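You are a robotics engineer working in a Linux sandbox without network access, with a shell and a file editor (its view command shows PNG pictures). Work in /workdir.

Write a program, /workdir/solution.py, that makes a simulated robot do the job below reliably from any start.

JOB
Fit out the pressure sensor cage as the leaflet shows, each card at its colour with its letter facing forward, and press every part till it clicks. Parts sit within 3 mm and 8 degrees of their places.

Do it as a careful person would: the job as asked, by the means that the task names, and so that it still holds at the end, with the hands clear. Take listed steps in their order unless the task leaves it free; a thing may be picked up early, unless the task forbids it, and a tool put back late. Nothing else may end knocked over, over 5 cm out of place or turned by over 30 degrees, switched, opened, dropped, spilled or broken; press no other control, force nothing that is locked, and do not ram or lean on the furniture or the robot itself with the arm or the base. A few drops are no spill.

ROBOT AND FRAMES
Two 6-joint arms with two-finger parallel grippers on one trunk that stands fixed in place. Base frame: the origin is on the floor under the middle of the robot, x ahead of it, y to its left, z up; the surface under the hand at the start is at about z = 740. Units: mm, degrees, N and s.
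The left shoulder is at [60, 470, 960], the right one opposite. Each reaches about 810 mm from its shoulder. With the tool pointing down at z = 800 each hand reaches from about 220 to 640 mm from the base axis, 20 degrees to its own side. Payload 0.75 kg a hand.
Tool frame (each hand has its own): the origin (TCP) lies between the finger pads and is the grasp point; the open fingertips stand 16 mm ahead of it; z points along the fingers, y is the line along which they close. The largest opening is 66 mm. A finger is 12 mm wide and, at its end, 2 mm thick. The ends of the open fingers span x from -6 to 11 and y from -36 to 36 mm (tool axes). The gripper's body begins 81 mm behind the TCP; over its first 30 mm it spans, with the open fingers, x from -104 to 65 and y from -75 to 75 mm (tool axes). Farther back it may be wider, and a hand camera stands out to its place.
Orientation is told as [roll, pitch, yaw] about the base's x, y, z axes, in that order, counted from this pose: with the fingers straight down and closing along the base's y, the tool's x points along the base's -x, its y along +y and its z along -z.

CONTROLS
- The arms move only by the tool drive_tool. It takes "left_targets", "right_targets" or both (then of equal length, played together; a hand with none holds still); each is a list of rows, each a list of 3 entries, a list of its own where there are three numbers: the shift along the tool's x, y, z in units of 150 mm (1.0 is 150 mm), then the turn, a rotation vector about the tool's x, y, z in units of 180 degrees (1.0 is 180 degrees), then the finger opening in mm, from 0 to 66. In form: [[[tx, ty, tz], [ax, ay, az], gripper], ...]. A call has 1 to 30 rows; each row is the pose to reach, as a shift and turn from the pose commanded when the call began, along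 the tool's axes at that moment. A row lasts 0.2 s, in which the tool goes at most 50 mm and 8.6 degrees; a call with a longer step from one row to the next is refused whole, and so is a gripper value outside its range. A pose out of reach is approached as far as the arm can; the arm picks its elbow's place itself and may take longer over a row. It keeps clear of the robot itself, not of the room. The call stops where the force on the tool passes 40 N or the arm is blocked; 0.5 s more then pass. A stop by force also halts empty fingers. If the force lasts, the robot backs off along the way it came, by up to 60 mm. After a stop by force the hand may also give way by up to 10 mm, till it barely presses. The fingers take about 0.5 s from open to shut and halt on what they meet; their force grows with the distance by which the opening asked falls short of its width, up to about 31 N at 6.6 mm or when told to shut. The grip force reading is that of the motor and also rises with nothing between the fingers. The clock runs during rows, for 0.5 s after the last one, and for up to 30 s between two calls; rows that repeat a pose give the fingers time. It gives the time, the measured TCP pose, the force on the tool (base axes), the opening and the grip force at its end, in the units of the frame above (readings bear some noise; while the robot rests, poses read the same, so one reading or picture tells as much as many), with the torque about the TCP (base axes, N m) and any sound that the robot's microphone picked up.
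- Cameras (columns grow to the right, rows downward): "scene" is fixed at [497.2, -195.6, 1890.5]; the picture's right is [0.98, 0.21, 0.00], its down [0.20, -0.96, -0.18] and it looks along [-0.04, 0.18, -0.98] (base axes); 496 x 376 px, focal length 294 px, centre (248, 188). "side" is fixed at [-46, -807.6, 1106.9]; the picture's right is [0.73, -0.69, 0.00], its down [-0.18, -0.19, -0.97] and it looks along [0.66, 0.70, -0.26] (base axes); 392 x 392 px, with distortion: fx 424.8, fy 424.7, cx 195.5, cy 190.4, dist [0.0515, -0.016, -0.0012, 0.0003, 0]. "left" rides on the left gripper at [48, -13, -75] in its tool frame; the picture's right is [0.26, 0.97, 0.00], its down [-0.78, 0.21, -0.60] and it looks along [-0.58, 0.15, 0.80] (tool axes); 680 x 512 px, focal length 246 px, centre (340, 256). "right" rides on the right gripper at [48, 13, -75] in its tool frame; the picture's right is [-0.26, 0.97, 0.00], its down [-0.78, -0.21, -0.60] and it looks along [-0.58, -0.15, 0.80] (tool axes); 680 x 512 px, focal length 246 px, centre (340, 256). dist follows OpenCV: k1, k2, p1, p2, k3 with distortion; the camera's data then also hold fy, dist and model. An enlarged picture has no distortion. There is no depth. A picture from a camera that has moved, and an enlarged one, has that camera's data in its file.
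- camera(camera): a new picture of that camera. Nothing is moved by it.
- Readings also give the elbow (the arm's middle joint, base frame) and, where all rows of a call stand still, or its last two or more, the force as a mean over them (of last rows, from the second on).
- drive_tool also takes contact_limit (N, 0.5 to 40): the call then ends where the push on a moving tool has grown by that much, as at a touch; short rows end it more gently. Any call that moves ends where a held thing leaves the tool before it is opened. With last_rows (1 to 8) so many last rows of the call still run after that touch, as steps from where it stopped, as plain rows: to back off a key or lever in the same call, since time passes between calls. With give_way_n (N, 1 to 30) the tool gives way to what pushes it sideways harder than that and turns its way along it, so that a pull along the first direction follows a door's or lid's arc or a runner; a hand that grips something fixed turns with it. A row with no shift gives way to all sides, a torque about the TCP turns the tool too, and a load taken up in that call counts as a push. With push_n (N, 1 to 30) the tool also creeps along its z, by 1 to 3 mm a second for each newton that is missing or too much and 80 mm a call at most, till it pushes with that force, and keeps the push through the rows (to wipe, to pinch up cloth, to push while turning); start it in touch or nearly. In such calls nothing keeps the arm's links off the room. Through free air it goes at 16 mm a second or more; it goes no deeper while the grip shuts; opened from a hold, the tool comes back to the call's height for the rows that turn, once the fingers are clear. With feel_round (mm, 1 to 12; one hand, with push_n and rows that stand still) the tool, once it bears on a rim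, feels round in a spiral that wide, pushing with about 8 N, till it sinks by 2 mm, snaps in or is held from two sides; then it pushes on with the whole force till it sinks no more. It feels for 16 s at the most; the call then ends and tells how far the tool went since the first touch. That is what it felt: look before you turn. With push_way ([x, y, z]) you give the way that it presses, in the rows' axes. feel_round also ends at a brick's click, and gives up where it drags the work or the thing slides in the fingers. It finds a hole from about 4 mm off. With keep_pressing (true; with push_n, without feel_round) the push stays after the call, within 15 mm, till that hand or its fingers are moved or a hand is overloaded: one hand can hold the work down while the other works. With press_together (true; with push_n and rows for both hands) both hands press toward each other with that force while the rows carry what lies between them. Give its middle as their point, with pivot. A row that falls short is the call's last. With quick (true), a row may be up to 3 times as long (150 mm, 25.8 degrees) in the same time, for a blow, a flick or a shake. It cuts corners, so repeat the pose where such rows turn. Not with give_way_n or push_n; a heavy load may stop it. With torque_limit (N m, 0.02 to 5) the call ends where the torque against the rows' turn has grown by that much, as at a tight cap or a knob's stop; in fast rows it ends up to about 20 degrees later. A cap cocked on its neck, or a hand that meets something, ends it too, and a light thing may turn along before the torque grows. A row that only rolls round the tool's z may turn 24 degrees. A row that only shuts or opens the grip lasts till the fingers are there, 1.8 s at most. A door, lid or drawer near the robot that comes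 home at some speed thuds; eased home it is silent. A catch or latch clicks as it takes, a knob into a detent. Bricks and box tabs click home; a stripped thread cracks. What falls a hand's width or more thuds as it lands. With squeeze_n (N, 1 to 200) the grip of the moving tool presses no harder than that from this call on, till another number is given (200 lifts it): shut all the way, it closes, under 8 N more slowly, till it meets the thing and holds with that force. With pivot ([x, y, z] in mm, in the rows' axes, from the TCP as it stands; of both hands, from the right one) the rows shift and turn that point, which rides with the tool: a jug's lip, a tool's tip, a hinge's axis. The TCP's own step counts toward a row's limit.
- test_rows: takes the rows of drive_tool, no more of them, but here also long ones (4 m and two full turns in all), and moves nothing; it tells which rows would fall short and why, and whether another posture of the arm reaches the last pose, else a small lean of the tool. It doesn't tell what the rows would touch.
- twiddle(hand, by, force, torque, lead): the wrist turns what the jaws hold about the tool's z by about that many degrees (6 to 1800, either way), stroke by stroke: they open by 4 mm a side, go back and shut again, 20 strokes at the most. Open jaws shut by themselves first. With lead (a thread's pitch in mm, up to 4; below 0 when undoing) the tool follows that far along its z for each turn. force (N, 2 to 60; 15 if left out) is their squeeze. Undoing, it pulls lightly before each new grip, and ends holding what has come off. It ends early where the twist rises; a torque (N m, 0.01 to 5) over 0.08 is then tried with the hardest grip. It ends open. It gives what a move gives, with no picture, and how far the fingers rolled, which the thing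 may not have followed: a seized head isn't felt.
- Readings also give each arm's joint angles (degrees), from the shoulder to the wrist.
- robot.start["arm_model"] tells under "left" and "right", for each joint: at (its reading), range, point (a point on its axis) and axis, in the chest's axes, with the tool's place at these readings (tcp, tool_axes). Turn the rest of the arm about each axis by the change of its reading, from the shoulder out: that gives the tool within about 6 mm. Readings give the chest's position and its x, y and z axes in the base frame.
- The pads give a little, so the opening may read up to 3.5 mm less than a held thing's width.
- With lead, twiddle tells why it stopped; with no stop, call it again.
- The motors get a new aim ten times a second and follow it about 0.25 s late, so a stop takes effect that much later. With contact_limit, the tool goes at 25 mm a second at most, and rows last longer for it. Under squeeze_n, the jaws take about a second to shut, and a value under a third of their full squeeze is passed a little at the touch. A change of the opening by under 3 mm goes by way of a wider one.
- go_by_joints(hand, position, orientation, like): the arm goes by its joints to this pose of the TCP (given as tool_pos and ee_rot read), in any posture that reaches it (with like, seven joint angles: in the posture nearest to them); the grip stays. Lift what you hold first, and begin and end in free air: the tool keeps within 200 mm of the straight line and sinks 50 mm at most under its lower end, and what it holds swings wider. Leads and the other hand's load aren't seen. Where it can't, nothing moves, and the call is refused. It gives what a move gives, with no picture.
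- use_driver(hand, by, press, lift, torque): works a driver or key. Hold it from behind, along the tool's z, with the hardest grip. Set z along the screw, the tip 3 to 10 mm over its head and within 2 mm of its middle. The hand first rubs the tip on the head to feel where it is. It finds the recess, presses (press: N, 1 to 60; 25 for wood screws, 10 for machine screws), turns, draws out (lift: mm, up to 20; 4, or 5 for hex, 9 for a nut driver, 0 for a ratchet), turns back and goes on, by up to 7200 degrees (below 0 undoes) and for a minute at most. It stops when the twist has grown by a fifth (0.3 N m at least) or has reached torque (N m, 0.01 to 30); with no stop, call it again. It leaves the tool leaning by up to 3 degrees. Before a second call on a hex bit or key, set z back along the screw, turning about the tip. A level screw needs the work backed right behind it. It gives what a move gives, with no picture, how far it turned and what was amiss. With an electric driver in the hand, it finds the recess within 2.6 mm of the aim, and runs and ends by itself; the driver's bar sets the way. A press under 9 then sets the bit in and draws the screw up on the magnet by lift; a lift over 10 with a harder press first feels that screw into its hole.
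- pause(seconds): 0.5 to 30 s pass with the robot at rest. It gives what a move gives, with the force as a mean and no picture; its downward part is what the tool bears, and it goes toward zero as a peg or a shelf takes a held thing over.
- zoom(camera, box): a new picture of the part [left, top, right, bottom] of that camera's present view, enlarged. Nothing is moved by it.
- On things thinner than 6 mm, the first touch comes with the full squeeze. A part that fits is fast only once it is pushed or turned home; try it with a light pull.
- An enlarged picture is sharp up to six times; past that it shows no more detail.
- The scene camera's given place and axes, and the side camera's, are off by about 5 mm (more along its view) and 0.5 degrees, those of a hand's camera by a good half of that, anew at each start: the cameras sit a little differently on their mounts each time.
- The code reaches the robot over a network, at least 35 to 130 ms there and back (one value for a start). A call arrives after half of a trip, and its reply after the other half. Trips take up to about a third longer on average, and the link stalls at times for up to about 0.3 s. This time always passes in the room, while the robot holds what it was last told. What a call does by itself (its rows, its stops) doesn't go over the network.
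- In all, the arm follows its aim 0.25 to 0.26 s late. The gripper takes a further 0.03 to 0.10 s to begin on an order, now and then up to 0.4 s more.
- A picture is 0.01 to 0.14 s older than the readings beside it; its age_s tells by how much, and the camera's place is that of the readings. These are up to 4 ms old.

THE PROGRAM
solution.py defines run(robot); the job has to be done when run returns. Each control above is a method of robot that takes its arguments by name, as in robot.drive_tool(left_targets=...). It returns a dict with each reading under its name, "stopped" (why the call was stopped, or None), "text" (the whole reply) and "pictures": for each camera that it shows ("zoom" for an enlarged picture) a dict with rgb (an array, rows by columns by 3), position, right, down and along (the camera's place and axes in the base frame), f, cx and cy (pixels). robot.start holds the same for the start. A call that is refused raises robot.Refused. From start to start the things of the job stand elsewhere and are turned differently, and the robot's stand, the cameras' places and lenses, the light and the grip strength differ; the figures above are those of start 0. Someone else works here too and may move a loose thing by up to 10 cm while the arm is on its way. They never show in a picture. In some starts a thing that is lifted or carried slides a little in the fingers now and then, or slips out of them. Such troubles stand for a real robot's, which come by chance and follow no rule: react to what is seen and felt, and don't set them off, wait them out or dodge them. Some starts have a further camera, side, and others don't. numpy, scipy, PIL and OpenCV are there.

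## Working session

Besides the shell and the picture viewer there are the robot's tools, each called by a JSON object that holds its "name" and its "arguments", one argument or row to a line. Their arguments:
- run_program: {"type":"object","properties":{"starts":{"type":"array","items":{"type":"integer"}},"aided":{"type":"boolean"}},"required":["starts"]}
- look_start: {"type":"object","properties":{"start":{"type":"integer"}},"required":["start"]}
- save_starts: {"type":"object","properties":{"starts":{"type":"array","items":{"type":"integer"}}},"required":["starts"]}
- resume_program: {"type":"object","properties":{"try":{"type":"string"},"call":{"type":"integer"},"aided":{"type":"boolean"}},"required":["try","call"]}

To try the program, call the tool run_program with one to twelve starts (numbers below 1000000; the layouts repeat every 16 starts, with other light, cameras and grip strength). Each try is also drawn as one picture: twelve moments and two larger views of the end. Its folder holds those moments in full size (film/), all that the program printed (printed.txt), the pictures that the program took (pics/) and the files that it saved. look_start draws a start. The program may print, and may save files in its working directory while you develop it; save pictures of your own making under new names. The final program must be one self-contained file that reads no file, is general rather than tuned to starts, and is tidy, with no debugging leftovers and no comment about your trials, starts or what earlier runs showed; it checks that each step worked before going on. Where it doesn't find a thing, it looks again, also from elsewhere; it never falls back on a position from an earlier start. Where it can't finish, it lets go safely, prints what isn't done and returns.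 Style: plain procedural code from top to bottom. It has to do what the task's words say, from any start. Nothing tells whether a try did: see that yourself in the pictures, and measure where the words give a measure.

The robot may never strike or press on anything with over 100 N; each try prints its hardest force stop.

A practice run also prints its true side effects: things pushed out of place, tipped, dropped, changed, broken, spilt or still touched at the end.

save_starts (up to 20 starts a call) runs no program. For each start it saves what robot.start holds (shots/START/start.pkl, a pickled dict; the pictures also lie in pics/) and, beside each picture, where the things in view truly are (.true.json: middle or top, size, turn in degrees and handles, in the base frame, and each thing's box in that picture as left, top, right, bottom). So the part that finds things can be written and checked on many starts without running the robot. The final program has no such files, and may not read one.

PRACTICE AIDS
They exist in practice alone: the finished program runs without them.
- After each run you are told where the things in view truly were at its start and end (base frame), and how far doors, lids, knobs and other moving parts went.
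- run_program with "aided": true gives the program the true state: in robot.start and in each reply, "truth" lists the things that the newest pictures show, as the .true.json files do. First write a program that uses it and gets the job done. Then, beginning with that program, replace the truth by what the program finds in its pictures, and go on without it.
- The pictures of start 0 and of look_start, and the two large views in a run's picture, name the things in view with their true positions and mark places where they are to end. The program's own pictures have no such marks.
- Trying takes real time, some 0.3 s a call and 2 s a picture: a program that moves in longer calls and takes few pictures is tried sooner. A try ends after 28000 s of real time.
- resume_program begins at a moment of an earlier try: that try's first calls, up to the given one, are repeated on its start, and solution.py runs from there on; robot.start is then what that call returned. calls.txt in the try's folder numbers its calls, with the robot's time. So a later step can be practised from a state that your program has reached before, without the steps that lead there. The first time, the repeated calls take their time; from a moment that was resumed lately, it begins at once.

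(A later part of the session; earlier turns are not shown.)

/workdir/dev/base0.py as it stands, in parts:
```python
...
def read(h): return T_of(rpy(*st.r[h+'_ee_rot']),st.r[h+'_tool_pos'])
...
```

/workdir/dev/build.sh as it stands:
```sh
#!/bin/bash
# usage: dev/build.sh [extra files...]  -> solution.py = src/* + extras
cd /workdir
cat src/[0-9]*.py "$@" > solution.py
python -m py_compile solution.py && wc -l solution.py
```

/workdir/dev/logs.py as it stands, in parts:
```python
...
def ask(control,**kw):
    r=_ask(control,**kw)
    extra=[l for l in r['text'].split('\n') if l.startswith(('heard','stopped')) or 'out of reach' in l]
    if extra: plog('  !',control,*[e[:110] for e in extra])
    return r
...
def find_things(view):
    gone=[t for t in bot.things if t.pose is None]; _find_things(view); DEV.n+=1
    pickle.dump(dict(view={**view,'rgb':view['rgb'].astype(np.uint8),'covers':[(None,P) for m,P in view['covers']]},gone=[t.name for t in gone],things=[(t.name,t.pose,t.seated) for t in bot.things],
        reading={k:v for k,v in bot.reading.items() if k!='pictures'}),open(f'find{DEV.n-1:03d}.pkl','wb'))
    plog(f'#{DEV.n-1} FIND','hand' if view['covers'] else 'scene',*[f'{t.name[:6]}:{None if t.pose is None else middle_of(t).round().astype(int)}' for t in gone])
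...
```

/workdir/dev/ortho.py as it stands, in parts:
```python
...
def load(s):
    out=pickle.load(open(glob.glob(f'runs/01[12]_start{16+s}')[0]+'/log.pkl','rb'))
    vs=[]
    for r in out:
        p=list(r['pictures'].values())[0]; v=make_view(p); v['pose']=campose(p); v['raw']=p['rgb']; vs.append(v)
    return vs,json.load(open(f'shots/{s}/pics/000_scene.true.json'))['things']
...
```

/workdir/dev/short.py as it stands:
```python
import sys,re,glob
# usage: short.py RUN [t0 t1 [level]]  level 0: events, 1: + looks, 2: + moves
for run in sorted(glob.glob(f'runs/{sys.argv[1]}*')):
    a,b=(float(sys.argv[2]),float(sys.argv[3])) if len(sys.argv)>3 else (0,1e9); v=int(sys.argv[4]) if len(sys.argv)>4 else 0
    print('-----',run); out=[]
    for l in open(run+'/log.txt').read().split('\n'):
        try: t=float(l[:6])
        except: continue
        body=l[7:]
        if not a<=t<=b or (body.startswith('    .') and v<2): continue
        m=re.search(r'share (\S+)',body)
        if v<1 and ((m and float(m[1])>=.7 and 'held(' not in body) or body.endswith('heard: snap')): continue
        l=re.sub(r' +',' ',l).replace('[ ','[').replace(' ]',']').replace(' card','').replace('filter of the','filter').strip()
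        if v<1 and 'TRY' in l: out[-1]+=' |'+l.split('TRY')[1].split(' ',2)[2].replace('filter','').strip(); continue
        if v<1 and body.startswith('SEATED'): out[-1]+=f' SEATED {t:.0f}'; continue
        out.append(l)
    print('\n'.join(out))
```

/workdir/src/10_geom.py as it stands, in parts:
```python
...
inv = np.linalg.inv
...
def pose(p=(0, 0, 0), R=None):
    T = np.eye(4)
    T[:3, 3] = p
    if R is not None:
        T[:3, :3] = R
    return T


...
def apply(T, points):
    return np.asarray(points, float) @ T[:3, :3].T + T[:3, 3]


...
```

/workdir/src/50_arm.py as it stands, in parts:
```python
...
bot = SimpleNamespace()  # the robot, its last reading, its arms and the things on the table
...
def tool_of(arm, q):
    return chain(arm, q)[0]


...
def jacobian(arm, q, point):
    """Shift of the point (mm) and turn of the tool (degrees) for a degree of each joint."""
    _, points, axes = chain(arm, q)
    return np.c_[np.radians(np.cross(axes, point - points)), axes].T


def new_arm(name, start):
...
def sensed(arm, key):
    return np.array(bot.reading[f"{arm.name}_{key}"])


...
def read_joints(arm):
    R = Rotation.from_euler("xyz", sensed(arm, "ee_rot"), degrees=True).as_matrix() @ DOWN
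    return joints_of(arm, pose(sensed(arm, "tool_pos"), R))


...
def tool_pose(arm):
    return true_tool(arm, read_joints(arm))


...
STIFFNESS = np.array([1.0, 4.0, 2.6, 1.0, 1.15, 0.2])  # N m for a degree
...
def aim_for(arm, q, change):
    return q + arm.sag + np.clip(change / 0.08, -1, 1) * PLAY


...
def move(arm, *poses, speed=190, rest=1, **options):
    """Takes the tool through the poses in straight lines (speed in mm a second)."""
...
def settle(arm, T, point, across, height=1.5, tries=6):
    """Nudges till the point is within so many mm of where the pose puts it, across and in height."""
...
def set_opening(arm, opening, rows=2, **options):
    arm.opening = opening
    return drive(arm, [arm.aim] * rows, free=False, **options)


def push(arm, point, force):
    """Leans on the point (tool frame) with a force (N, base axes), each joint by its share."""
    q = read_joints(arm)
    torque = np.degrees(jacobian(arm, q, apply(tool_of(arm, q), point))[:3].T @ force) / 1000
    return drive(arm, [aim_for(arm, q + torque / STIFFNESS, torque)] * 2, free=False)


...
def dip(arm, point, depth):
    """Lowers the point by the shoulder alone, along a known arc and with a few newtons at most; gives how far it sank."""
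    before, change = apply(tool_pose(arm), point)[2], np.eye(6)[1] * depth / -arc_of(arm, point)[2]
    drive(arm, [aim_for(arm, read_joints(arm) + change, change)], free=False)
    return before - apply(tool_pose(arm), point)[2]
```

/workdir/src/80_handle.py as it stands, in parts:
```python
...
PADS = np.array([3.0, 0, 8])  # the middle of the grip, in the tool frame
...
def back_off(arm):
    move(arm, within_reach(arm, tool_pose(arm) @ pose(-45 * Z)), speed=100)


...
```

```bash
cd /workdir && ls start0/pics; ls runs/018_start8 | head -20; ls dev
```

```text
000_left.json
000_left.png
000_right.json
000_right.png
000_scene.json
000_scene.png
000_side.json
000_side.png
calls.txt
film
film.png
find000.pkl
find001.pkl
find127.pkl
find138.pkl
log.txt
note002.pkl
note003.pkl
note004.pkl
note005.pkl
note006.pkl
note007.pkl
note008.pkl
note009.pkl
note010.pkl
note011.pkl
note012.pkl
note013.pkl
armdata.pkl
armdata.py
armfit.py
base0.py
build.sh
cage.pkl
cagefit.py
dead.py
ed.py
exp1.py
exp2.py
exp3.py
exp4.py
exp5.py
exp6.py
findtest.py
fing.py
fitfinger.py
heights.py
lib.py
logs.py
m.png
m2.png
mont.py
mounts.pkl
notes.py
ortho.py
parfit.py
partfit.py
plantest.py
rect.py
scenes.png
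shape.py
short.py
```

```bash
cd /workdir && python dev/short.py 018_start8 474 490 2; python dev/short.py 018_start8 700 746 2 | tail -24; python dev/short.py 018_start8 530 549 2 | tail -20
```

```text
----- runs/018_start8
477.3 . r move/travel 26 [313.4 36.6 873.] F [0.2 0.3 1.] w 25.2
477.3 #56 held lock bar share 0.92 moved [-0.6 -0.6 0.5 0.3 0.4 0.2] at [317.5 35.3 843.2] up 1.0
477.3 #57 look cage share 0.89 moved [-0.6 -1.1 -0.1 0.3 -1.1 0.3] at [328.4 37. 739.3] up 1.0
479.6 . r move/travel 5 [307.1 37.8 834.3] F [0.2 0.9 0.5] w 25.2
479.6 #58 held lock bar share 0.90 moved [0. -0.1 0.1 0. 0.1 -0.] at [311.8 36.7 804.6] up 1.0
479.6 #59 look cage share 0.89 moved [-0.4 0.1 0.2 -0. 0.1 0.1] at [328. 37. 739.6] up 1.0
481.0 . r move/enter 1 [306.2 39.2 824.3] F [0.3 0.7 1.6] w 25.2 miss [1.14 -0.23 3.86 -0.2]
481.8 . r dip/enter 1 [305.8 37.8 819.7] F [0.7 -0.4 0.5] w 25.2 miss [-0.52 -0.5 -0.77 -0.18]
482.6 . r dip/enter 1 [305.8 37.4 816.5] F [0.4 0.4 0.5] w 25.2 miss [-0.98 -0.69 -3.99 -0.12]
482.6 TRY lock b IN [-1. -0.7 -4.]
483.6 . r push/press_home 2 [305.7 37.2 811.8] F [3.1 3.9 3.] w 25.2 miss [-1.2 -0.71 -8.68 -0.13]
483.6 ! drive_tool heard: snap
484.7 . r push/press_home 2 [306.3 37.2 810.3] F [3.1 2.5 9.3] w 25.2 miss [-0.85 -1.28 -10.17 -0.02]
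485.7 . r push/check_seat 2 [306.3 37.4 810.1] F [0.1 2.4 6.8] w 25.2
485.7 ! drive_tool heard: pop
486.7 . r set_opening/let_go 2 [305.2 34.8 805.6] F [-0.3 -0.4 2.7] w 32.2
488.1 . r move/back_off 4 [295.4 33.2 844.] F [-0.1 -0.1 -2.] w 32.2
488.1 #60 look cage share 0.89 moved [0.4 -0.1 -0.1 0. 0.7 -0.1] at [328.3 36.9 739.5] up 1.0
488.1 #61 look lock bar share 0.84 moved [-0.4 -0.5 2. 0.2 -0.2 0.1] at [310.8 36.5 781.2] up 1.0
488.1 NOT SEATED lock bar
488.1 == lock bar right cost 8 final True w 25.4 tilts 11 10 to [307. 37.] (2s, real 713)
726.9 #105 held lock bar share 0.91 moved [-0.3 -0.5 -0.4 0.1 -0.1 0.2] at [310.6 39. 849.6] up 1.0
726.9 #106 look cage share 0.84 moved [0.8 -0.4 -1. -0.2 -0.8 0.3] at [327.5 36.7 739.6] up 1.0
729.2 . r move/travel 5 [307.2 38.2 838.5] F [1.1 0.6 0.8] w 25.2
729.2 #107 held lock bar share 0.89 moved [-0. -0.3 -0. 0.2 0.1 -0.1] at [311.6 37.3 807.7] up 1.0
729.2 #108 look cage share 0.90 moved [-0.3 0.1 -0.2 -0.1 0.1 0.] at [327.2 36.8 739.4] up 1.0
730.9 . r move/enter 2 [306. 38.5 825.5] F [0.7 0. -0.5] w 25.2 miss [0.84 -0.76 4.14 -0.17]
731.7 . r nudge/enter 1 [304.6 38. 822.8] F [-0.9 -4.1 -0.6] w 25.2 miss [-0.47 0.44 1.49 -0.02]
732.5 . r nudge/enter 1 [305.7 38.3 823.] F [0.9 2. -2.7] w 25.2 miss [0.41 -0.54 1.72 0.09]
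733.4 . r nudge/enter 1 [305.5 37.9 823.2] F [0.3 0.3 -1.9] w 25.2 miss [-0.14 -0.58 1.9 0.06]
734.2 . r nudge/enter 1 [305.6 38.4 824.] F [-0.1 -0.4 -2.8] w 25.2 miss [0.4 -0.43 2.71 -0.02]
735.0 . r dip/enter 1 [304.7 38.7 822.9] F [-1.9 -3.5 1.] w 25.2 miss [0.22 0.73 1.49 -0.1]
735.9 . r dip/enter 1 [304.7 38.7 822.9] F [-2.3 -4.1 2.1] w 25.2 miss [0.22 0.73 1.49 -0.1]
738.9 . r rub/rub 12 [305. 37.3 818.9] F [-1.3 -3.7 0.] w 25.2 miss [-1. -0.22 -2.42 -0.14]
739.7 . r dip/enter 1 [305.1 36.9 816.2] F [0.6 -3.4 0.2] w 25.2 miss [-1.46 -0.46 -5.14 -0.18]
739.7 TRY lock b IN rub [-1.5 -0.5 -5.1]
740.7 . r push/press_home 2 [305. 36.4 812.6] F [1.8 2.5 1.6] w 25.2 miss [-1.84 -0.43 -8.83 -0.14]
740.7 ! drive_tool heard: snap
741.7 . r push/press_home 2 [305.8 36.8 811.1] F [1.9 3.4 9.2] w 25.2 miss [-1.07 -0.85 -10.32 -0.2]
742.7 . r push/check_seat 2 [305.7 36.9 811.1] F [0.1 -0.3 4.] w 25.2
743.9 . r set_opening/let_go 2 [304.3 37. 809.7] F [0.4 -0.7 0.9] w 31.9
745.4 . r move/back_off 4 [295.7 37.1 851.7] F [0.5 -0.3 -2.1] w 31.9
745.4 #109 look cage share 0.89 moved [0.1 -0.2 0. 0.1 0.3 -0.] at [327.3 36.6 739.4] up 1.0
745.4 #110 look lock bar share 0.93 moved [-0.2 -0.2 0.7 0.2 -0.1 -0.] at [309.8 36.6 779.8] up 1.0
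745.4 SEATED lock bar
534.7 #71 look cage share 0.83 moved [-0.1 -0.1 0. -0. -0.2 0.1] at [328.3 36.9 739.5] up 1.0
536.9 . r move/travel 5 [308.1 39.5 838.3] F [-0.3 0. -0.3] w 25.1
536.9 #72 held lock bar share 0.86 moved [0.1 -0. 0. 0. 0. -0.] at [311.7 38.8 808.6] up 1.0
536.9 #73 look cage share 0.90 moved [-0.3 0.1 0.1 -0.1 -0. 0.] at [328. 37. 739.5] up 1.0
538.5 . r move/enter 2 [307.2 39.6 824.7] F [0.3 0.8 -0.5] w 25.1 miss [1.67 0.11 4.2 -0.02]
539.3 . r dip/enter 1 [306.9 38.8 821.9] F [-0.6 -0.9 1.8] w 25.1 miss [0.67 -0. 1.37 0.02]
540.1 . r dip/enter 1 [306.9 38.8 821.2] F [-0.5 -2.2 3.1] w 25.1 miss [0.6 0.01 0.66 0.]
540.9 . r dip/enter 1 [307.1 38.6 820.7] F [-1.1 -2.4 4.1] w 25.1 miss [0.53 -0.3 0.17 0.]
540.9 ! drive_tool heard: snap
544.0 . r rub/rub 12 [306.8 37.1 810.5] F [1.3 0.2 -3.4] w 25.1 miss [-1.17 -0.74 -9.96 -0.09]
544.8 . r dip/enter 1 [307.1 37.3 810.2] F [-0.8 -1.3 4.9] w 25.1 miss [-0.83 -0.97 -10.26 -0.09]
544.8 TRY lock b IN rub [-0.8 -1. -10.3]
545.8 . r push/check_seat 2 [307.1 37.3 810.2] F [-0.7 -1.1 7.2] w 25.1
546.8 . r set_opening/let_go 2 [306.6 35.4 805.4] F [0.9 -0.2 2.5] w 32.2
546.8 ! drive_tool heard: pop
548.2 . r move/back_off 4 [297.5 33.3 843.6] F [0.4 1.3 -0.9] w 32.2
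548.2 #74 look cage share 0.86 moved [0.1 -0.1 -0. 0.2 0.4 -0.1] at [328.1 36.9 739.5] up 1.0
548.2 #75 look lock bar share 0.94 moved [-0.3 -0.7 1.7 0.2 -0.2 0.3] at [310.7 36.3 780.9] up 1.0
548.2 NOT SEATED lock bar
548.2 == lock bar right cost 9 final True w 25.4 tilts 11 10 to [306. 37.] (2s, real 807)
```

```bash
cd /workdir && python dev/short.py 018_start8 400 418 2 | tail -22; for s in 3 8; do grep -B1 -A3 "heard: snap" runs/018_start$s/log.txt | grep -A3 "snap" | grep -v "^--" | grep -E "press_home|check_seat|let_go" | cut -c1-150 | sed 's/  */ /g' | head -21; echo; done
```

```text
401.2 . l nudge/enter 1 [348.9 -31.2 844.5] F [-0.8 1.4 0.] w 43.0 miss [3. 0.9 5.45 -0.02]
402.0 . l nudge/enter 1 [347.2 -28.3 839.5] F [-2.8 4.7 -0.2] w 43.0 miss [-1.7 0.74 0.54 0.03]
402.9 . l nudge/enter 1 [348.9 -33.7 843.6] F [3.1 -5. -1.3] w 43.0 miss [5.48 -0.92 4.61 0.04]
403.7 . l nudge/enter 1 [346.3 -29.6 840.7] F [3.3 -5. -0.4] w 43.0 miss [-0.58 -1.08 1.79 0.09]
404.5 . l nudge/enter 1 [348.2 -29.6 843.7] F [-1. 0. -2.2] w 43.0 miss [0.41 0.95 4.76 -0.04]
405.3 . l dip/enter 1 [348.1 -30.5 843.] F [-0.9 1.1 -0.8] w 43.0 miss [1.26 0.46 4.04 -0.15]
406.1 . l dip/enter 1 [347.5 -29.1 838.7] F [-2.6 4.7 -0.3] w 43.0 miss [-1. 0.68 -0.26 -0.16]
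406.9 . l dip/enter 1 [347.7 -29.3 837.4] F [-0.4 3.5 0.4] w 43.0 miss [-0.74 0.75 -1.46 -0.17]
407.7 . l dip/enter 1 [347.3 -29. 834.4] F [-1.5 3. 0.2] w 43.0 miss [-1.4 0.66 -4.54 -0.17]
407.7 TRY black IN [-1.4 0.7 -4.5]
408.9 . l move/press_home 3 [347.4 -28.3 825.7] F [0.9 -0.9 5.7] w 43.0 miss [-0.95 0.82 -13.27 -0.14]
409.9 . l push/press_home 2 [347.3 -28. 825.2] F [-1. 1.7 5.5] w 43.0 miss [-1.16 0.82 -13.78 -0.15]
411.0 . l push/press_home 2 [347.1 -28.2 824.3] F [2.4 -2.6 10.5] w 43.0 miss [-1.09 0.54 -14.68 -0.15]
412.0 . l push/press_home 2 [346.8 -28.2 823.4] F [0.9 -1.6 12.4] w 43.0 miss [-1.18 0.38 -15.59 -0.15]
412.0 ! drive_tool heard: snap
412.9 . l push/press_home 2 [347.1 -27.6 819.4] F [2.5 -5.3 11.3] w 43.0 miss [-1.47 1.1 -19.6 -0.15]
414.0 . l push/check_seat 2 [347.1 -27.6 819.4] F [0. -0.5 2.9] w 43.0
415.2 . l set_opening/let_go 2 [346.6 -26.2 817.7] F [-0.7 2.5 0.5] w 51.0
416.6 . l move/back_off 4 [344.1 -21.6 861.] F [1.2 -1.2 -1.3] w 51.0
416.6 #49 look cage share 0.94 moved [-0.3 -0.5 -0.7 -0.5 0.8 0.] at [329. 38.1 739.4] up 1.0
416.6 #50 look black share 0.92 moved [-0.5 0.4 1.6 -1.3 -0.8 0.2] at [335.8 -27.4 755.8] up 1.0
416.6 SEATED black
 148.2 . l push/press_home 2 [347.3 116.6 821.8] F [ 2.8 -2.5 10.8] w 16.8 miss [ -0.82 -0.29 -19.93 -0.61]
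 149.4 . l push/check_seat 2 [347.4 116.3 821.7] F [-0.3 0.7 4.8] w 16.8 
 151.4 . l set_opening/let_go 2 [347.5 116.2 821.7] F [ 0.8 -0.5 0.2] w 25.2 
 180.6 . l push/press_home 2 [345.1 84. 823.2] F [ 2.7 -1.8 14.8] w 17.0 miss [ -0.33 -0.14 -20.41 0.12]
 181.6 . l push/check_seat 2 [345.1 83.9 823.3] F [-0.1 1.2 4.9] w 17.0 
 183.1 . l set_opening/let_go 2 [345. 83.8 823.3] F [-1.5 0.5 0. ] w 24.9 
 368.6 . l push/press_home 2 [352.2 50.9 831.3] F [ 0.7 -2.6 19.1] w 17.0 miss [ 2.95 1.65 -22.02 0.74]
 369.5 . l push/check_seat 2 [351.7 50.8 831.2] F [ 0.1 -1.2 7.5] w 17.0 
 371.1 . l set_opening/let_go 2 [351.4 51.1 831.2] F [-0.9 1.6 -0.5] w 25.3 
 401.1 . l push/press_home 2 [348.7 17.2 820.2] F [-1.5 0.8 12.9] w 17.0 miss [ -0.14 -0.03 -20.62 0.11]
 402.0 . l push/check_seat 2 [348.6 17. 820.2] F [-3.1 2.9 6.5] w 17.0 
 403.8 . l set_opening/let_go 2 [348. 17.7 820. ] F [-0.8 2.2 -0.4] w 24.9 
 439.6 . l push/press_home 2 [348.6 -20.7 829.5] F [ 1.7 -3.4 13.1] w 25.3 miss [ 0.51 -1.05 -19.3 0.01]
 440.5 . l push/check_seat 2 [348.5 -20.8 829.5] F [-1.2 3.4 2.9] w 25.3 
 442.1 . l set_opening/let_go 2 [348.3 -21. 829.4] F [ 1. -1.1 -0.6] w 33.1 
 484.0 . r push/press_home 2 [308.7 49.1 811.1] F [1.6 4.3 2.7] w 25.0 miss [ -0.54 -1.46 -10.18 -0.08]
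 485.0 . r push/check_seat 2 [308.9 49.3 810.6] F [0.5 1.1 5.2] w 25.0 
 486.8 . r set_opening/let_go 2 [309. 49.3 810.6] F [0. 0.6 1. ] w 32.2 
 546.9 . r push/press_home 2 [345.4 113.8 844.9] F [0.3 1. 6.2] w 19.2 miss [-0.09 -1.04 -7.04 -0.26]
 547.8 . r push/check_seat 2 [345.4 113.9 844.8] F [-0.7 -2.8 6.9] w 19.2 
 548.8 . r set_opening/let_go 2 [342.3 112.1 836.3] F [-1.1 -0.5 2.7] w 28.4 

 179.4 . l push/press_home 2 [346.1 108.5 821.1] F [ 2. -2.7 11.3] w 16.7 miss [ -0.04 0.45 -20.01 0.19]
 180.4 . l push/check_seat 2 [346.1 108.4 821.2] F [-0.1 0.8 5.8] w 16.7 
 181.4 . l set_opening/let_go 2 [346.2 109.2 819.6] F [-0.9 0.5 0.8] w 24.6 
 215.2 . l push/press_home 2 [345.7 76.6 824.3] F [ 4.1 -5.4 14. ] w 16.9 miss [ -0.54 -0.51 -19.62 -0.7 ]
 216.2 . l push/check_seat 2 [345.8 76.6 824.3] F [ 1. -2.2 7.4] w 16.9 
 217.4 . l set_opening/let_go 2 [343.8 79.1 820.5] F [0. 0.6 0. ] w 24.9 
 270.0 . l push/press_home 2 [346.3 42.4 820.1] F [ 2.7 -3.6 10.8] w 17.0 miss [ -1.1 -0.29 -20.38 0.2 ]
 271.0 . l push/check_seat 2 [346.3 42.3 820.1] F [0.1 0.5 2.9] w 17.0 
 272.2 . l set_opening/let_go 2 [346.3 43.2 818.6] F [ 0.6 -0.2 1.5] w 25.2 
 321.6 . l push/press_home 2 [346.9 8.3 823.1] F [ 0.4 -1.9 16.6] w 16.9 miss [ 0.8 -0.21 -20.3 0.03]
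 322.6 . l push/check_seat 2 [346.9 8.4 823.2] F [-2.4 3.2 4.3] w 16.9 
 323.7 . l set_opening/let_go 2 [347.3 8. 820.3] F [ 1.3 -0.7 0.5] w 24.9 
 412.9 . l push/press_home 2 [347.1 -27.6 819.4] F [ 2.5 -5.3 11.3] w 43.0 miss [ -1.47 1.1 -19.6 -0.15]
 414.0 . l push/check_seat 2 [347.1 -27.6 819.4] F [ 0. -0.5 2.9] w 43.0 
 415.2 . l set_opening/let_go 2 [346.6 -26.2 817.7] F [-0.7 2.5 0.5] w 51.0 
 484.7 . r push/press_home 2 [306.3 37.2 810.3] F [3.1 2.5 9.3] w 25.2 miss [ -0.85 -1.28 -10.17 -0.02]
 485.7 . r push/check_seat 2 [306.3 37.4 810.1] F [0.1 2.4 6.8] w 25.2 
 516.8 . r push/press_home 2 [306.4 37.2 811.1] F [3.5 4.5 4.7] w 25.3 miss [ -0.69 -1.31 -10.25 -0.22]
 517.8 . r push/check_seat 2 [306.4 37.4 811. ] F [ 0. -0.2 0.9] w 25.3 
 572.7 . r push/press_home 2 [306.3 37.5 811.4] F [1.6 2.5 8.7] w 25.2 miss [ -0.9 -0.91 -10.69 0.18]
 573.7 . r push/check_seat 2 [306.2 37.5 811.4] F [-0.3 0.8 4.6] w 25.2 
```

```bash
cd /workdir && ls shots | head -30 | tr '\n' ' '; python - <<'E'
import json,glob
f=sorted(glob.glob('/workdir/shots/*/pics/*scene*.true.json'))[0]
d=json.load(open(f)); print(str(d)[:1200])
E
sed -n 1,200p runs/018_start8/calls.txt | sed -n '1,3p'; grep -n -E " 40[6-9]\.| 41[0-9]\." runs/018_start8/calls.txt | cut -c1-100
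```

```text
0 1 10 11 12 13 14 15 2 3 4 5 6 7 8 9 {'time_s': 0.0, 'things': [{'name': 'sensor cage', 'centre': [584.0, 54.0, 766.0], 'size': [280.0, 113.0, 52.0], 'yaw': -94.0, 'tilt': 0, 'foot_top_z': [740.0, 792.0], 'box': [258, 149, 302, 223]}, {'name': 'red sensor card', 'centre': [589.0, 413.0, 785.0], 'size': [18.0, 68.0, 74.0], 'yaw': -90.0, 'tilt': 0, 'foot_top_z': [748.0, 822.0], 'box': [289, 94, 308, 107]}, {'name': 'yellow sensor card', 'centre': [590.0, 313.0, 785.0], 'size': [18.0, 68.0, 74.0], 'yaw': -90.0, 'tilt': 0, 'foot_top_z': [748.0, 822.0], 'box': [285, 117, 304, 129]}, {'name': 'green sensor card', 'centre': [589.0, 463.0, 785.0], 'size': [18.0, 68.0, 74.0], 'yaw': -90.0, 'tilt': 0, 'foot_top_z': [748.0, 822.0], 'box': [291, 83, 310, 95]}, {'name': 'blue sensor card', 'centre': [590.0, 363.0, 785.0], 'size': [18.0, 68.0, 74.0], 'yaw': -90.0, 'tilt': 0, 'foot_top_z': [748.0, 822.0], 'box': [287, 105, 306, 118]}, {'name': 'black controller card', 'centre': [590.0, 261.0, 781.0], 'size': [26.0, 68.0, 66.0], 'yaw': -90.0, 'tilt': 0, 'foot_top_z': [748.0, 814.0], 'box': [282, 128, 302, 142]}, {'name': 'lock bar', 'centre': [570.0, -440.0, 757.0], 'size': [208.0, 14.0, 34.0], 'yaw': -12.0, 'tilt': 0, 'foot_top_z': 
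1 3.2 s drive_tool
2 6.1 s drive_tool
3 6.2 s camera
341:341 406.1 s drive_tool
342:342 406.9 s drive_tool
343:343 407.7 s drive_tool
344:344 408.9 s drive_tool
345:345 409.9 s drive_tool
346:346 411.0 s drive_tool
347:347 412.0 s drive_tool
348:348 412.9 s drive_tool
349:349 414.0 s drive_tool
350:350 415.2 s drive_tool
351:351 416.6 s drive_tool
352:352 416.7 s zoom
353:353 417.0 s zoom
```

```bash
cd /workdir && grep -n -E " 48[0-9]\." runs/018_start8/calls.txt | cut -c1-60; cat > dev/exp7.py <<'E'

def resume(robot, side, force):
    first=pickle.load(open('/workdir/shots/8/start.pkl','rb'))
    bot.robot,bot.reading,bot.latches=robot,robot.start,0
    bot.arms=[new_arm(n,{**first,**{k:v for k,v in robot.start.items() if k!='arm_model'}}) for n in ('left','right')]
    bot.things=[]; arm=bot.arms[side]; arm.opening=0
    q=read_joints(arm); foot=np.array([0,0,60.])
    torque=np.degrees(jacobian(arm,q,apply(tool_of(arm,q),foot))[:3].T@(-force*Z))/1000
    arm.aim=aim_for(arm,q+torque/STIFFNESS,torque)
    return arm
def run(robot):
    arm=resume(robot,0,8)
    foot=inv(tool_pose(arm))[:3,:3]@np.array([-8,0,-62.])
    for f in (14,3,20,3,26,3,32,3):
        push(arm,foot,-f*Z); print(f,tool_pose(arm)[:3,3].round(1),sensed(arm,'wrist_force'),bot.latches)
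    set_opening(arm,51); back_off(arm)
E
dev/build.sh dev/logs.py dev/exp7.py
```

```text
385:385 481.0 s drive_tool
386:386 481.8 s drive_tool
387:387 482.6 s drive_tool
388:388 483.6 s drive_tool
389:389 484.7 s drive_tool
390:390 485.7 s drive_tool
391:391 486.7 s drive_tool
392:392 488.1 s drive_tool
393:393 488.2 s zoom
394:394 488.7 s zoom
1854 solution.py
```

{"name": "resume_program", "arguments": {
  "try": "018_start8",
  "call": 348
}}

```text
start 8: the program ran to its end; ended at 424 s after 10 calls; force stops 0; side effects: none; picture: runs/019_start8/film.png
truly, at the start (base frame, mm): sensor cage middle [584.0, 46.0, 766.0], turned -93.0 degrees; red sensor card middle [588.0, 420.0, 785.0], turned -90.0 degrees; yellow sensor card middle [588.0, 320.0, 785.0], turned -90.0 degrees; green sensor card middle [588.0, 470.0, 785.0], turned -90.0 degrees; blue sensor card middle [588.0, 370.0, 785.0], turned -90.0 degrees; black controller card middle [667.0, 269.0, 781.0], turned 75.0 degrees; lock bar middle [729.0, -272.0, 762.0], turned -58.0 degrees; line filter middle [533.0, -362.0, 765.0], turned 100.0 degrees; line filter middle [654.0, -428.0, 757.0], turned 122.0 degrees; line filter middle [553.0, -437.0, 757.0], turned 113.0 degrees; line filter middle [413.0, -231.0, 757.0], turned -143.0 degrees; terminal block middle [512.0, -229.0, 766.0], turned -139.0 degrees; fuse carrier middle [611.0, -374.0, 765.0], turned 97.0 degrees; parts board middle [578.0, -250.0, 753.0], turned -90.0 degrees
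truly, at the end (base frame, mm): sensor cage middle [329.0, 31.0, 766.0], turned -90.0 degrees; red sensor card middle [334.0, 102.0, 791.0], turned -89.0 degrees; yellow sensor card middle [334.0, 69.0, 792.0], turned -90.0 degrees; green sensor card middle [334.0, 36.0, 791.0], turned -90.0 degrees; blue sensor card middle [335.0, 2.0, 792.0], turned -90.0 degrees; black controller card middle [334.0, -34.0, 788.0], turned -89.0 degrees; lock bar middle [729.0, -272.0, 762.0], turned -58.0 degrees; line filter middle [533.0, -362.0, 765.0], turned 100.0 degrees; line filter middle [654.0, -428.0, 757.0], turned 122.0 degrees; line filter middle [553.0, -437.0, 757.0], turned 113.0 degrees; line filter middle [413.0, -231.0, 757.0], turned -143.0 degrees; terminal block middle [512.0, -229.0, 766.0], turned -139.0 degrees; fuse carrier middle [611.0, -374.0, 765.0], turned 97.0 degrees; parts board middle [578.0, -250.0, 753.0], turned -90.0 degrees
14 [344.8 -36.  822. ] [ 4.  -4.8 18.1] 0
3 [344.8 -35.9 822.1] [ 2.  -1.   7.4] 0
20 [345.4 -35.7 820.8] [ 5.4 -9.9 26.8] 0
3 [345.3 -35.5 821. ] [ 1.8 -3.2  7. ] 0
26 [345.5 -35.1 817.8] [  6.9 -11.9  31.5] 0
3 [345.5 -35.  818. ] [ 2.4 -3.8 10.7] 0
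32 [345.2 -34.1 815.5] [  6.7 -12.1  31.2] 0
3 [345.3 -34.  815.5] [ 0.1 -1.5  8.2] 0
```

```bash
cd /workdir && python - <<'E'
s=open('dev/exp7.py').read()
s=s.replace("resume(robot,0,8)","resume(robot,0,4)").replace("(14,3,20,3,26,3,32,3)","(3,24,3)")
s=s.replace("back_off(arm)","back_off(arm)\n    r=ask('zoom',camera='left',box=[200,150,480,360])")
open('dev/exp7.py','w').write(s)
E
dev/build.sh dev/logs.py dev/exp7.py
```

```text
1855 solution.py
```

{"name": "resume_program", "arguments": {
  "try": "018_start8",
  "call": 344
}}

```text
start 8: the program ran to its end; ended at 415 s after 6 calls; force stops 0; side effects: none; picture: runs/020_start8/film.png
truly, at the start (base frame, mm): sensor cage middle [584.0, 46.0, 766.0], turned -93.0 degrees; red sensor card middle [588.0, 420.0, 785.0], turned -90.0 degrees; yellow sensor card middle [588.0, 320.0, 785.0], turned -90.0 degrees; green sensor card middle [588.0, 470.0, 785.0], turned -90.0 degrees; blue sensor card middle [588.0, 370.0, 785.0], turned -90.0 degrees; black controller card middle [667.0, 269.0, 781.0], turned 75.0 degrees; lock bar middle [729.0, -272.0, 762.0], turned -58.0 degrees; line filter middle [533.0, -362.0, 765.0], turned 100.0 degrees; line filter middle [654.0, -428.0, 757.0], turned 122.0 degrees; line filter middle [553.0, -437.0, 757.0], turned 113.0 degrees; line filter middle [413.0, -231.0, 757.0], turned -143.0 degrees; terminal block middle [512.0, -229.0, 766.0], turned -139.0 degrees; fuse carrier middle [611.0, -374.0, 765.0], turned 97.0 degrees; parts board middle [578.0, -250.0, 753.0], turned -90.0 degrees
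truly, at the end (base frame, mm): sensor cage middle [329.0, 31.0, 766.0], turned -90.0 degrees; red sensor card middle [334.0, 102.0, 791.0], turned -89.0 degrees; yellow sensor card middle [334.0, 69.0, 792.0], turned -90.0 degrees; green sensor card middle [334.0, 36.0, 791.0], turned -90.0 degrees; blue sensor card middle [335.0, 2.0, 792.0], turned -90.0 degrees; black controller card middle [334.0, -34.0, 787.0], turned -89.0 degrees; lock bar middle [729.0, -272.0, 762.0], turned -58.0 degrees; line filter middle [533.0, -362.0, 765.0], turned 100.0 degrees; line filter middle [654.0, -428.0, 757.0], turned 122.0 degrees; line filter middle [553.0, -437.0, 757.0], turned 113.0 degrees; line filter middle [413.0, -231.0, 757.0], turned -143.0 degrees; terminal block middle [512.0, -229.0, 766.0], turned -139.0 degrees; fuse carrier middle [611.0, -374.0, 765.0], turned 97.0 degrees; parts board middle [578.0, -250.0, 753.0], turned -90.0 degrees
3 [345.  -36.7 828.6] [1.2 0.8 4.7] 0
24 [345.2 -36.4 821.9] [ 4.5 -5.7 17.6] 1
3 [345.4 -36.5 822. ] [ 1.5 -1.1  4. ] 1
```

```bash
cd /workdir && ls runs | tail -3 && cat dev/exp7.py && cat runs/020_start8/log.txt
```

```text
018_start8
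019_start8
020_start8

def resume(robot, side, force):
    first=pickle.load(open('/workdir/shots/8/start.pkl','rb'))
    bot.robot,bot.reading,bot.latches=robot,robot.start,0
    bot.arms=[new_arm(n,{**first,**{k:v for k,v in robot.start.items() if k!='arm_model'}}) for n in ('left','right')]
    bot.things=[]; arm=bot.arms[side]; arm.opening=0
    q=read_joints(arm); foot=np.array([0,0,60.])
    torque=np.degrees(jacobian(arm,q,apply(tool_of(arm,q),foot))[:3].T@(-force*Z))/1000
    arm.aim=aim_for(arm,q+torque/STIFFNESS,torque)
    return arm
def run(robot):
    arm=resume(robot,0,4)
    foot=inv(tool_pose(arm))[:3,:3]@np.array([-8,0,-62.])
    for f in (3,24,3):
        push(arm,foot,-f*Z); print(f,tool_pose(arm)[:3,3].round(1),sensed(arm,'wrist_force'),bot.latches)
    set_opening(arm,51); back_off(arm)
    r=ask('zoom',camera='left',box=[200,150,480,360])
 409.9     . l push/run 2 [345.  -36.7 828.6] F [1.2 0.8 4.7] w 43.0 
 409.9   ! drive_tool heard: snap
 411.2     . l push/run 2 [345.2 -36.4 821.9] F [ 4.5 -5.7 17.6] w 43.0 
 412.2     . l push/run 2 [345.4 -36.5 822. ] F [ 1.5 -1.1  4. ] w 43.0 
 413.2     . l set_opening/run 2 [345.4 -38.2 822.1] F [0.7 0.3 0.8] w 51.1 
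 414.6     . l move/back_off 4 [344.5 -37.5 879.1] F [ 1.2 -3.4 -1.2] w 51.1 
```

```bash
cd /workdir && python - <<'E'
s=open('dev/exp7.py').read()
s=s[:s.index('def run(robot)')]+'''def run(robot):
    arm=resume(robot,1,1)
    foot=inv(tool_pose(arm))[:3,:3]@np.array([5,0,-31.])
    for f in (5,8,3,0,-2,-4,0,24,24,12,3,0,0):
        push(arm,foot,-f*Z); print(f,tool_pose(arm)[:3,3].round(1),sensed(arm,'wrist_force'),sensed(arm,'torque'),bot.latches)
    set_opening(arm,33); print('open',tool_pose(arm)[:3,3].round(1),bot.latches); back_off(arm); print(bot.latches)
'''
open('dev/exp7.py','w').write(s)
E
dev/build.sh dev/logs.py dev/exp7.py
```

```text
1854 solution.py
```

{"name": "resume_program", "arguments": {
  "try": "018_start8",
  "call": 387
}}

```text
start 8: the program ran to its end; ended at 499 s after 15 calls; force stops 0; side effects: none; picture: runs/021_start8/film.png
truly, at the start (base frame, mm): sensor cage middle [584.0, 46.0, 766.0], turned -93.0 degrees; red sensor card middle [588.0, 420.0, 785.0], turned -90.0 degrees; yellow sensor card middle [588.0, 320.0, 785.0], turned -90.0 degrees; green sensor card middle [588.0, 470.0, 785.0], turned -90.0 degrees; blue sensor card middle [588.0, 370.0, 785.0], turned -90.0 degrees; black controller card middle [667.0, 269.0, 781.0], turned 75.0 degrees; lock bar middle [729.0, -272.0, 762.0], turned -58.0 degrees; line filter middle [533.0, -362.0, 765.0], turned 100.0 degrees; line filter middle [654.0, -428.0, 757.0], turned 122.0 degrees; line filter middle [553.0, -437.0, 757.0], turned 113.0 degrees; line filter middle [413.0, -231.0, 757.0], turned -143.0 degrees; terminal block middle [512.0, -229.0, 766.0], turned -139.0 degrees; fuse carrier middle [611.0, -374.0, 765.0],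 turned 97.0 degrees; parts board middle [578.0, -250.0, 753.0], turned -90.0 degrees
truly, at the end (base frame, mm): sensor cage middle [329.0, 31.0, 766.0], turned -90.0 degrees; red sensor card middle [334.0, 102.0, 791.0], turned -89.0 degrees; yellow sensor card middle [334.0, 69.0, 792.0], turned -90.0 degrees; green sensor card middle [334.0, 36.0, 791.0], turned -90.0 degrees; blue sensor card middle [335.0, 3.0, 791.0], turned -90.0 degrees; black controller card middle [334.0, -34.0, 788.0], turned -89.0 degrees; lock bar middle [310.0, 31.0, 798.0], turned -90.0 degrees; line filter middle [533.0, -362.0, 765.0], turned 100.0 degrees; line filter middle [654.0, -428.0, 757.0], turned 122.0 degrees; line filter middle [553.0, -437.0, 757.0], turned 113.0 degrees; line filter middle [413.0, -231.0, 757.0], turned -143.0 degrees; terminal block middle [512.0, -229.0, 766.0], turned -139.0 degrees; fuse carrier middle [611.0, -374.0, 765.0], turned 97.0 degrees; parts board middle [578.0, -250.0, 753.0], turned -90.0 degrees
5 [309.9  27.2 812.6] [2.2 4.3 2.8] [ 0.25 -0.05 -0.08] 0
8 [310.4  27.3 810. ] [2.8 2.5 7. ] [0.33 0.08 0.06] 1
3 [310.5  27.4 809.9] [0.4 0.2 5.3] [0.17 0.07 0.07] 1
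0 [310.4  27.6 809.9] [-0.5 -1.8 -2.5] [0.48 0.02 0.15] 1
-2 [311.   27.5 810.7] [-0.8  0.5 -0.5] [ 0.07  0.08 -0.01] 0
-4 [310.9  27.7 811.7] [-0.9  1.1 -2.5] [ 0.02  0.06 -0.08] 0
0 [310.7  27.  811.8] [-0.5 -2.5 -0.9] [ 0.08 -0.02 -0.01] 0
24 [310.8  27.1 809.7] [ 3.6  6.4 24.7] [ 0.21 -0.12  0.04] 1
24 [310.8  27.1 809.2] [ 1.7  5.2 24.8] [ 0.19 -0.1  -0.02] 1
12 [310.6  27.  808.8] [-0.1  0.8 16. ] [ 0.19 -0.08  0.04] 1
3 [310.4  27.2 808.7] [ 0.2 -1.9  7.7] [0.23 0.02 0.03] 1
0 [310.3  27.3 808.6] [-1.3 -2.9 -1.9] [0.42 0.   0.03] 1
0 [310.3  27.3 808.6] [-0.3 -3.4 -1. ] [0.42 0.04 0.08] 1
open [310.4  26.6 809. ] 0
0
```

```bash
cd /workdir && python dev/short.py 018_start8 596 604 2 | tail -12; python - <<'E'
import pickle
print(pickle.load(open('/workdir/shots/8/start.pkl','rb'))['pictures'].keys())
s=open('dev/exp7.py').read()
s=s[:s.index('def run(robot)')]+'''def run(robot):
    arm=resume(robot,1,1)
    foot=inv(tool_pose(arm))[:3,:3]@np.array([5,0,-31.])
    def say(*a): print(*a,tool_pose(arm)[:3,3].round(1),sensed(arm,'wrist_force'),bot.latches)
    push(arm,foot,-4*Z); say('in'); push(arm,foot,0*Z); T=tool_pose(arm)
    set_opening(arm,33); move(arm,pose(26*Z)@T,speed=60); set_opening(arm,6); say('up')
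    tip=np.array([3,0,16.]); move(arm,pose(22*Z)@T,speed=60); say('near')
    for forces in ((3,5,7,9,11),(12,),(24,)):
        for k in range(4):
            if dip(arm,tip,4)<1: break
        say('touch'); n=bot.latches
        for f in forces:
            push(arm,tip,-f*Z); say(f)
            if bot.latches>n: break
        push(arm,tip,0*Z); say(0); move(arm,pose(24*Z)@T,speed=40); say('off')
        if bot.latches>n: break
'''
open('dev/exp7.py','w').write(s)
E
dev/build.sh dev/logs.py dev/exp7.py
```

```text
----- runs/018_start8
596.3 . l nudge/settle 1 [301.6 35.5 826.8] F [1.4 -1.5 -0.4] w 37.3
597.1 . l nudge/settle 1 [302.8 37.7 826.4] F [0.9 -1.7 -1.5] w 37.3
598.4 . l move/approach 3 [306.7 35.2 814.] F [-0.1 -0.8 1.1] w 37.3
599.1 . l nudge/settle 1 [306.9 36.2 812.3] F [0.5 -0.9 0.9] w 37.3
599.1 ! drive_tool heard: snap
600.8 . l set_opening/grip 4 [307. 37.3 812.] F [-0.2 0.7 3.2] w 25.4
600.8 ! drive_tool heard: pop
602.0 . l move/take 3 [305.3 40.8 829.9] F [-0.8 0.1 -2.6] w 25.4
603.6 . l move/travel 5 [306.9 34.6 878.4] F [-0.3 -1.1 0.9] w 25.4
603.6 #84 held lock bar share 0.94 moved [-1.2 0.1 0.1 -0.2 0.5 -0.1] at [310.5 34. 848.2] up 1.0
603.6 #85 look cage share 0.85 moved [-0.8 0.8 1.7 0.2 0.4 -0.4] at [327.4 37.5 741.] up 1.0
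dict_keys(['scene', 'right', 'left', 'side'])
1864 solution.py
```

{"name": "resume_program", "arguments": {
  "try": "018_start8",
  "call": 387
}}

```text
start 8: the program ran to its end; ended at 503 s after 20 calls; force stops 0; side effects: none; picture: runs/022_start8/film.png
truly, at the start (base frame, mm): sensor cage middle [584.0, 46.0, 766.0], turned -93.0 degrees; red sensor card middle [588.0, 420.0, 785.0], turned -90.0 degrees; yellow sensor card middle [588.0, 320.0, 785.0], turned -90.0 degrees; green sensor card middle [588.0, 470.0, 785.0], turned -90.0 degrees; blue sensor card middle [588.0, 370.0, 785.0], turned -90.0 degrees; black controller card middle [667.0, 269.0, 781.0], turned 75.0 degrees; lock bar middle [729.0, -272.0, 762.0], turned -58.0 degrees; line filter middle [533.0, -362.0, 765.0], turned 100.0 degrees; line filter middle [654.0, -428.0, 757.0], turned 122.0 degrees; line filter middle [553.0, -437.0, 757.0], turned 113.0 degrees; line filter middle [413.0, -231.0, 757.0], turned -143.0 degrees; terminal block middle [512.0, -229.0, 766.0], turned -139.0 degrees; fuse carrier middle [611.0, -374.0, 765.0], turned 97.0 degrees; parts board middle [578.0, -250.0, 753.0], turned -90.0 degrees
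truly, at the end (base frame, mm): sensor cage middle [329.0, 31.0, 766.0], turned -90.0 degrees; red sensor card middle [334.0, 102.0, 791.0], turned -89.0 degrees; yellow sensor card middle [334.0, 69.0, 792.0], turned -90.0 degrees; green sensor card middle [334.0, 36.0, 791.0], turned -90.0 degrees; blue sensor card middle [335.0, 2.0, 791.0], turned -90.0 degrees; black controller card middle [334.0, -34.0, 788.0], turned -90.0 degrees; lock bar middle [310.0, 31.0, 798.0], turned -90.0 degrees; line filter middle [533.0, -362.0, 765.0], turned 100.0 degrees; line filter middle [654.0, -428.0, 757.0], turned 122.0 degrees; line filter middle [553.0, -437.0, 757.0], turned 113.0 degrees; line filter middle [413.0, -231.0, 757.0], turned -143.0 degrees; terminal block middle [512.0, -229.0, 766.0], turned -139.0 degrees; fuse carrier middle [611.0, -374.0, 765.0], turned 97.0 degrees; parts board middle [578.0, -250.0, 753.0], turned -90.0 degrees; parts board middle [578.0, 370.0, 750.0], turned -90.0 degrees
in [309.9  27.2 812.8] [1.9 3.3 1.4] 0
up [309.4  25.1 834.2] [ 0.1  1.3 -1.4] 0
near [309.9  27.2 835.8] [-0.8 -1.4 -0.9] 0
touch [309.8  27.3 833. ] [ 0.2 -0.7  0.3] 0
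3 [308.4  26.7 830.6] [-1.  0.  3.] 0
5 [307.6  26.7 829.6] [ 0.5 -0.3  4.6] 1
0 [307.3  26.9 829.6] [ 0.1 -1.4  0.5] 0
off [309.3  26.7 833.9] [ 0.5  1.2 -1.7] 0
touch [310.1  27.3 834.4] [-0.1 -1.   0.1] 0
12 [308.1  25.9 829.2] [0.7 1.9 9.3] 1
0 [308.1  27.2 829.6] [ 1.9  3.8 -1.1] 0
off [309.2  27.3 836.7] [ 0.3 -0.5 -1.9] 0
touch [310.   27.5 837.1] [-0.7 -2.7  0. ] 0
24 [308.6  25.4 829.3] [ 2.3  3.7 21.6] 1
0 [308.1  26.1 829.4] [0.5 0.9 0.2] 1
off [309.9  28.  837. ] [ 0.   0.9 -1.8] 1
```

```bash
cd /workdir && python - <<'E'
s=open('dev/exp7.py').read()
s=s[:s.index('def run(robot)')]+'''def run(robot):
    arm=resume(robot,1,1)
    foot=inv(tool_pose(arm))[:3,:3]@np.array([5,0,-31.]); tip=np.array([3,0,16.])
    push(arm,foot,-4*Z); push(arm,foot,0*Z); T=tool_pose(arm); out=[]
    def say(a): out.append(f'{a}:{tool_pose(arm)[2,3]:.1f}/{sensed(arm,"wrist_force")[2]:.0f}/{bot.latches}')
    for how,f in [('g',24),('t',24),('g',16),('t',18),('g',30),('t',30),('g',24),('t',24),('g',24),('t',24),('t',18),('t',24)]:
        out.clear(); push(arm,foot,-2*Z); say('start')
        if how=='g':
            push(arm,foot,-f*Z); say('p'); push(arm,foot,-2*Z); say('r')
        set_opening(arm,33); say('open'); move(arm,pose(26*Z)@T,speed=60)
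        if how=='t':
            set_opening(arm,6); move(arm,pose(22*Z)@T,speed=60)
            for k in range(4):
                if dip(arm,tip,4)<1: break
            say('touch'); push(arm,tip,-f*Z); say('p'); push(arm,tip,0*Z); move(arm,pose(26*Z)@T,speed=40); set_opening(arm,37)
        say('END')
        move(arm,pose(-2*Z)@T,speed=50); settle(arm,pose(-2*Z)@T,PADS,1,1,3); set_opening(arm,0,rows=4); say('grip')
        for g in range(2,30,3):
            if bot.latches<1: break
            push(arm,foot,g*Z)
        say(f'pull{g-3}'); move(arm,pose(2*Z)@T,speed=30,free=False)
        print(how,f,*out)
        if bot.latches>0: break
    set_opening(arm,33); move(arm,pose(40*Z)@T,speed=60)
'''
open('dev/exp7.py','w').write(s)
E
dev/build.sh dev/logs.py dev/exp7.py
```

```text
1872 solution.py
```

{"name": "resume_program", "arguments": {
  "try": "018_start8",
  "call": 387
}}

```text
start 8: the program ran to its end; ended at 612 s after 115 calls; force stops 0; side effects: none; picture: runs/023_start8/film.png
truly, at the start (base frame, mm): sensor cage middle [584.0, 46.0, 766.0], turned -93.0 degrees; red sensor card middle [588.0, 420.0, 785.0], turned -90.0 degrees; yellow sensor card middle [588.0, 320.0, 785.0], turned -90.0 degrees; green sensor card middle [588.0, 470.0, 785.0], turned -90.0 degrees; blue sensor card middle [588.0, 370.0, 785.0], turned -90.0 degrees; black controller card middle [667.0, 269.0, 781.0], turned 75.0 degrees; lock bar middle [729.0, -272.0, 762.0], turned -58.0 degrees; line filter middle [533.0, -362.0, 765.0], turned 100.0 degrees; line filter middle [654.0, -428.0, 757.0], turned 122.0 degrees; line filter middle [553.0, -437.0, 757.0], turned 113.0 degrees; line filter middle [413.0, -231.0, 757.0], turned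 -143.0 degrees; terminal block middle [512.0, -229.0, 766.0], turned -139.0 degrees; fuse carrier middle [611.0, -374.0, 765.0], turned 97.0 degrees; parts board middle [578.0, -250.0, 753.0], turned -90.0 degrees
truly, at the end (base frame, mm): sensor cage middle [328.0, 31.0, 766.0], turned -89.0 degrees; red sensor card middle [333.0, 101.0, 791.0], turned -89.0 degrees; yellow sensor card middle [333.0, 68.0, 792.0], turned -90.0 degrees; green sensor card middle [334.0, 35.0, 791.0], turned -90.0 degrees; blue sensor card middle [334.0, 2.0, 791.0], turned -90.0 degrees; black controller card middle [334.0, -35.0, 788.0], turned -89.0 degrees; lock bar middle [310.0, 31.0, 798.0], turned -90.0 degrees; line filter middle [533.0, -362.0, 765.0], turned 100.0 degrees; line filter middle [654.0, -428.0, 757.0], turned 122.0 degrees; line filter middle [553.0, -437.0, 757.0], turned 113.0 degrees; line filter middle [413.0, -231.0, 757.0], turned -143.0 degrees; terminal block middle [512.0, -229.0, 766.0], turned -139.0 degrees; fuse carrier middle [611.0, -374.0, 765.0], turned 97.0 degrees; parts board middle [578.0, -250.0, 753.0], turned -90.0 degrees; parts board middle [578.0, 370.0, 750.0], turned -90.0 degrees
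g 24 start:811.9/2/0 p:809.4/25/1 r:809.2/3/1 open:805.5/0/0 END:835.9/-2/0 grip:810.6/-0/1 pull2:812.5/-2/0
t 24 start:810.7/3/1 open:808.0/2/0 touch:835.0/1/0 p:829.6/25/1 END:842.2/-0/1 grip:810.6/3/1 pull2:812.1/-1/0
g 16 start:811.0/3/1 p:811.0/22/1 r:810.9/4/1 open:806.7/0/1 END:833.2/-2/0 grip:810.1/0/0 pull-1:810.1/0/0
t 18 start:809.9/2/0 open:807.0/-0/0 touch:837.5/1/0 p:829.4/18/1 END:836.1/-2/1 grip:810.2/1/1 pull2:812.1/-2/0
g 30 start:810.4/1/1 p:804.9/30/1 r:804.6/5/1 open:804.8/4/1 END:833.4/-2/0 grip:810.1/0/1 pull2:811.3/-0/0
t 30 start:811.2/2/0 open:810.1/0/0 touch:835.4/-0/0 p:829.5/33/1 END:839.1/-2/1 grip:809.9/-1/1 pull2:811.7/0/0
g 24 start:811.3/2/0 p:809.6/25/1 r:809.2/6/1 open:807.8/0/1 END:835.8/-2/1 grip:811.2/3/1 pull2:813.5/-2/0
t 24 start:812.4/3/0 open:808.3/1/1 touch:831.5/1/1 p:829.4/28/1 END:837.9/-0/1 grip:811.9/2/1 pull2:812.1/-3/0
```

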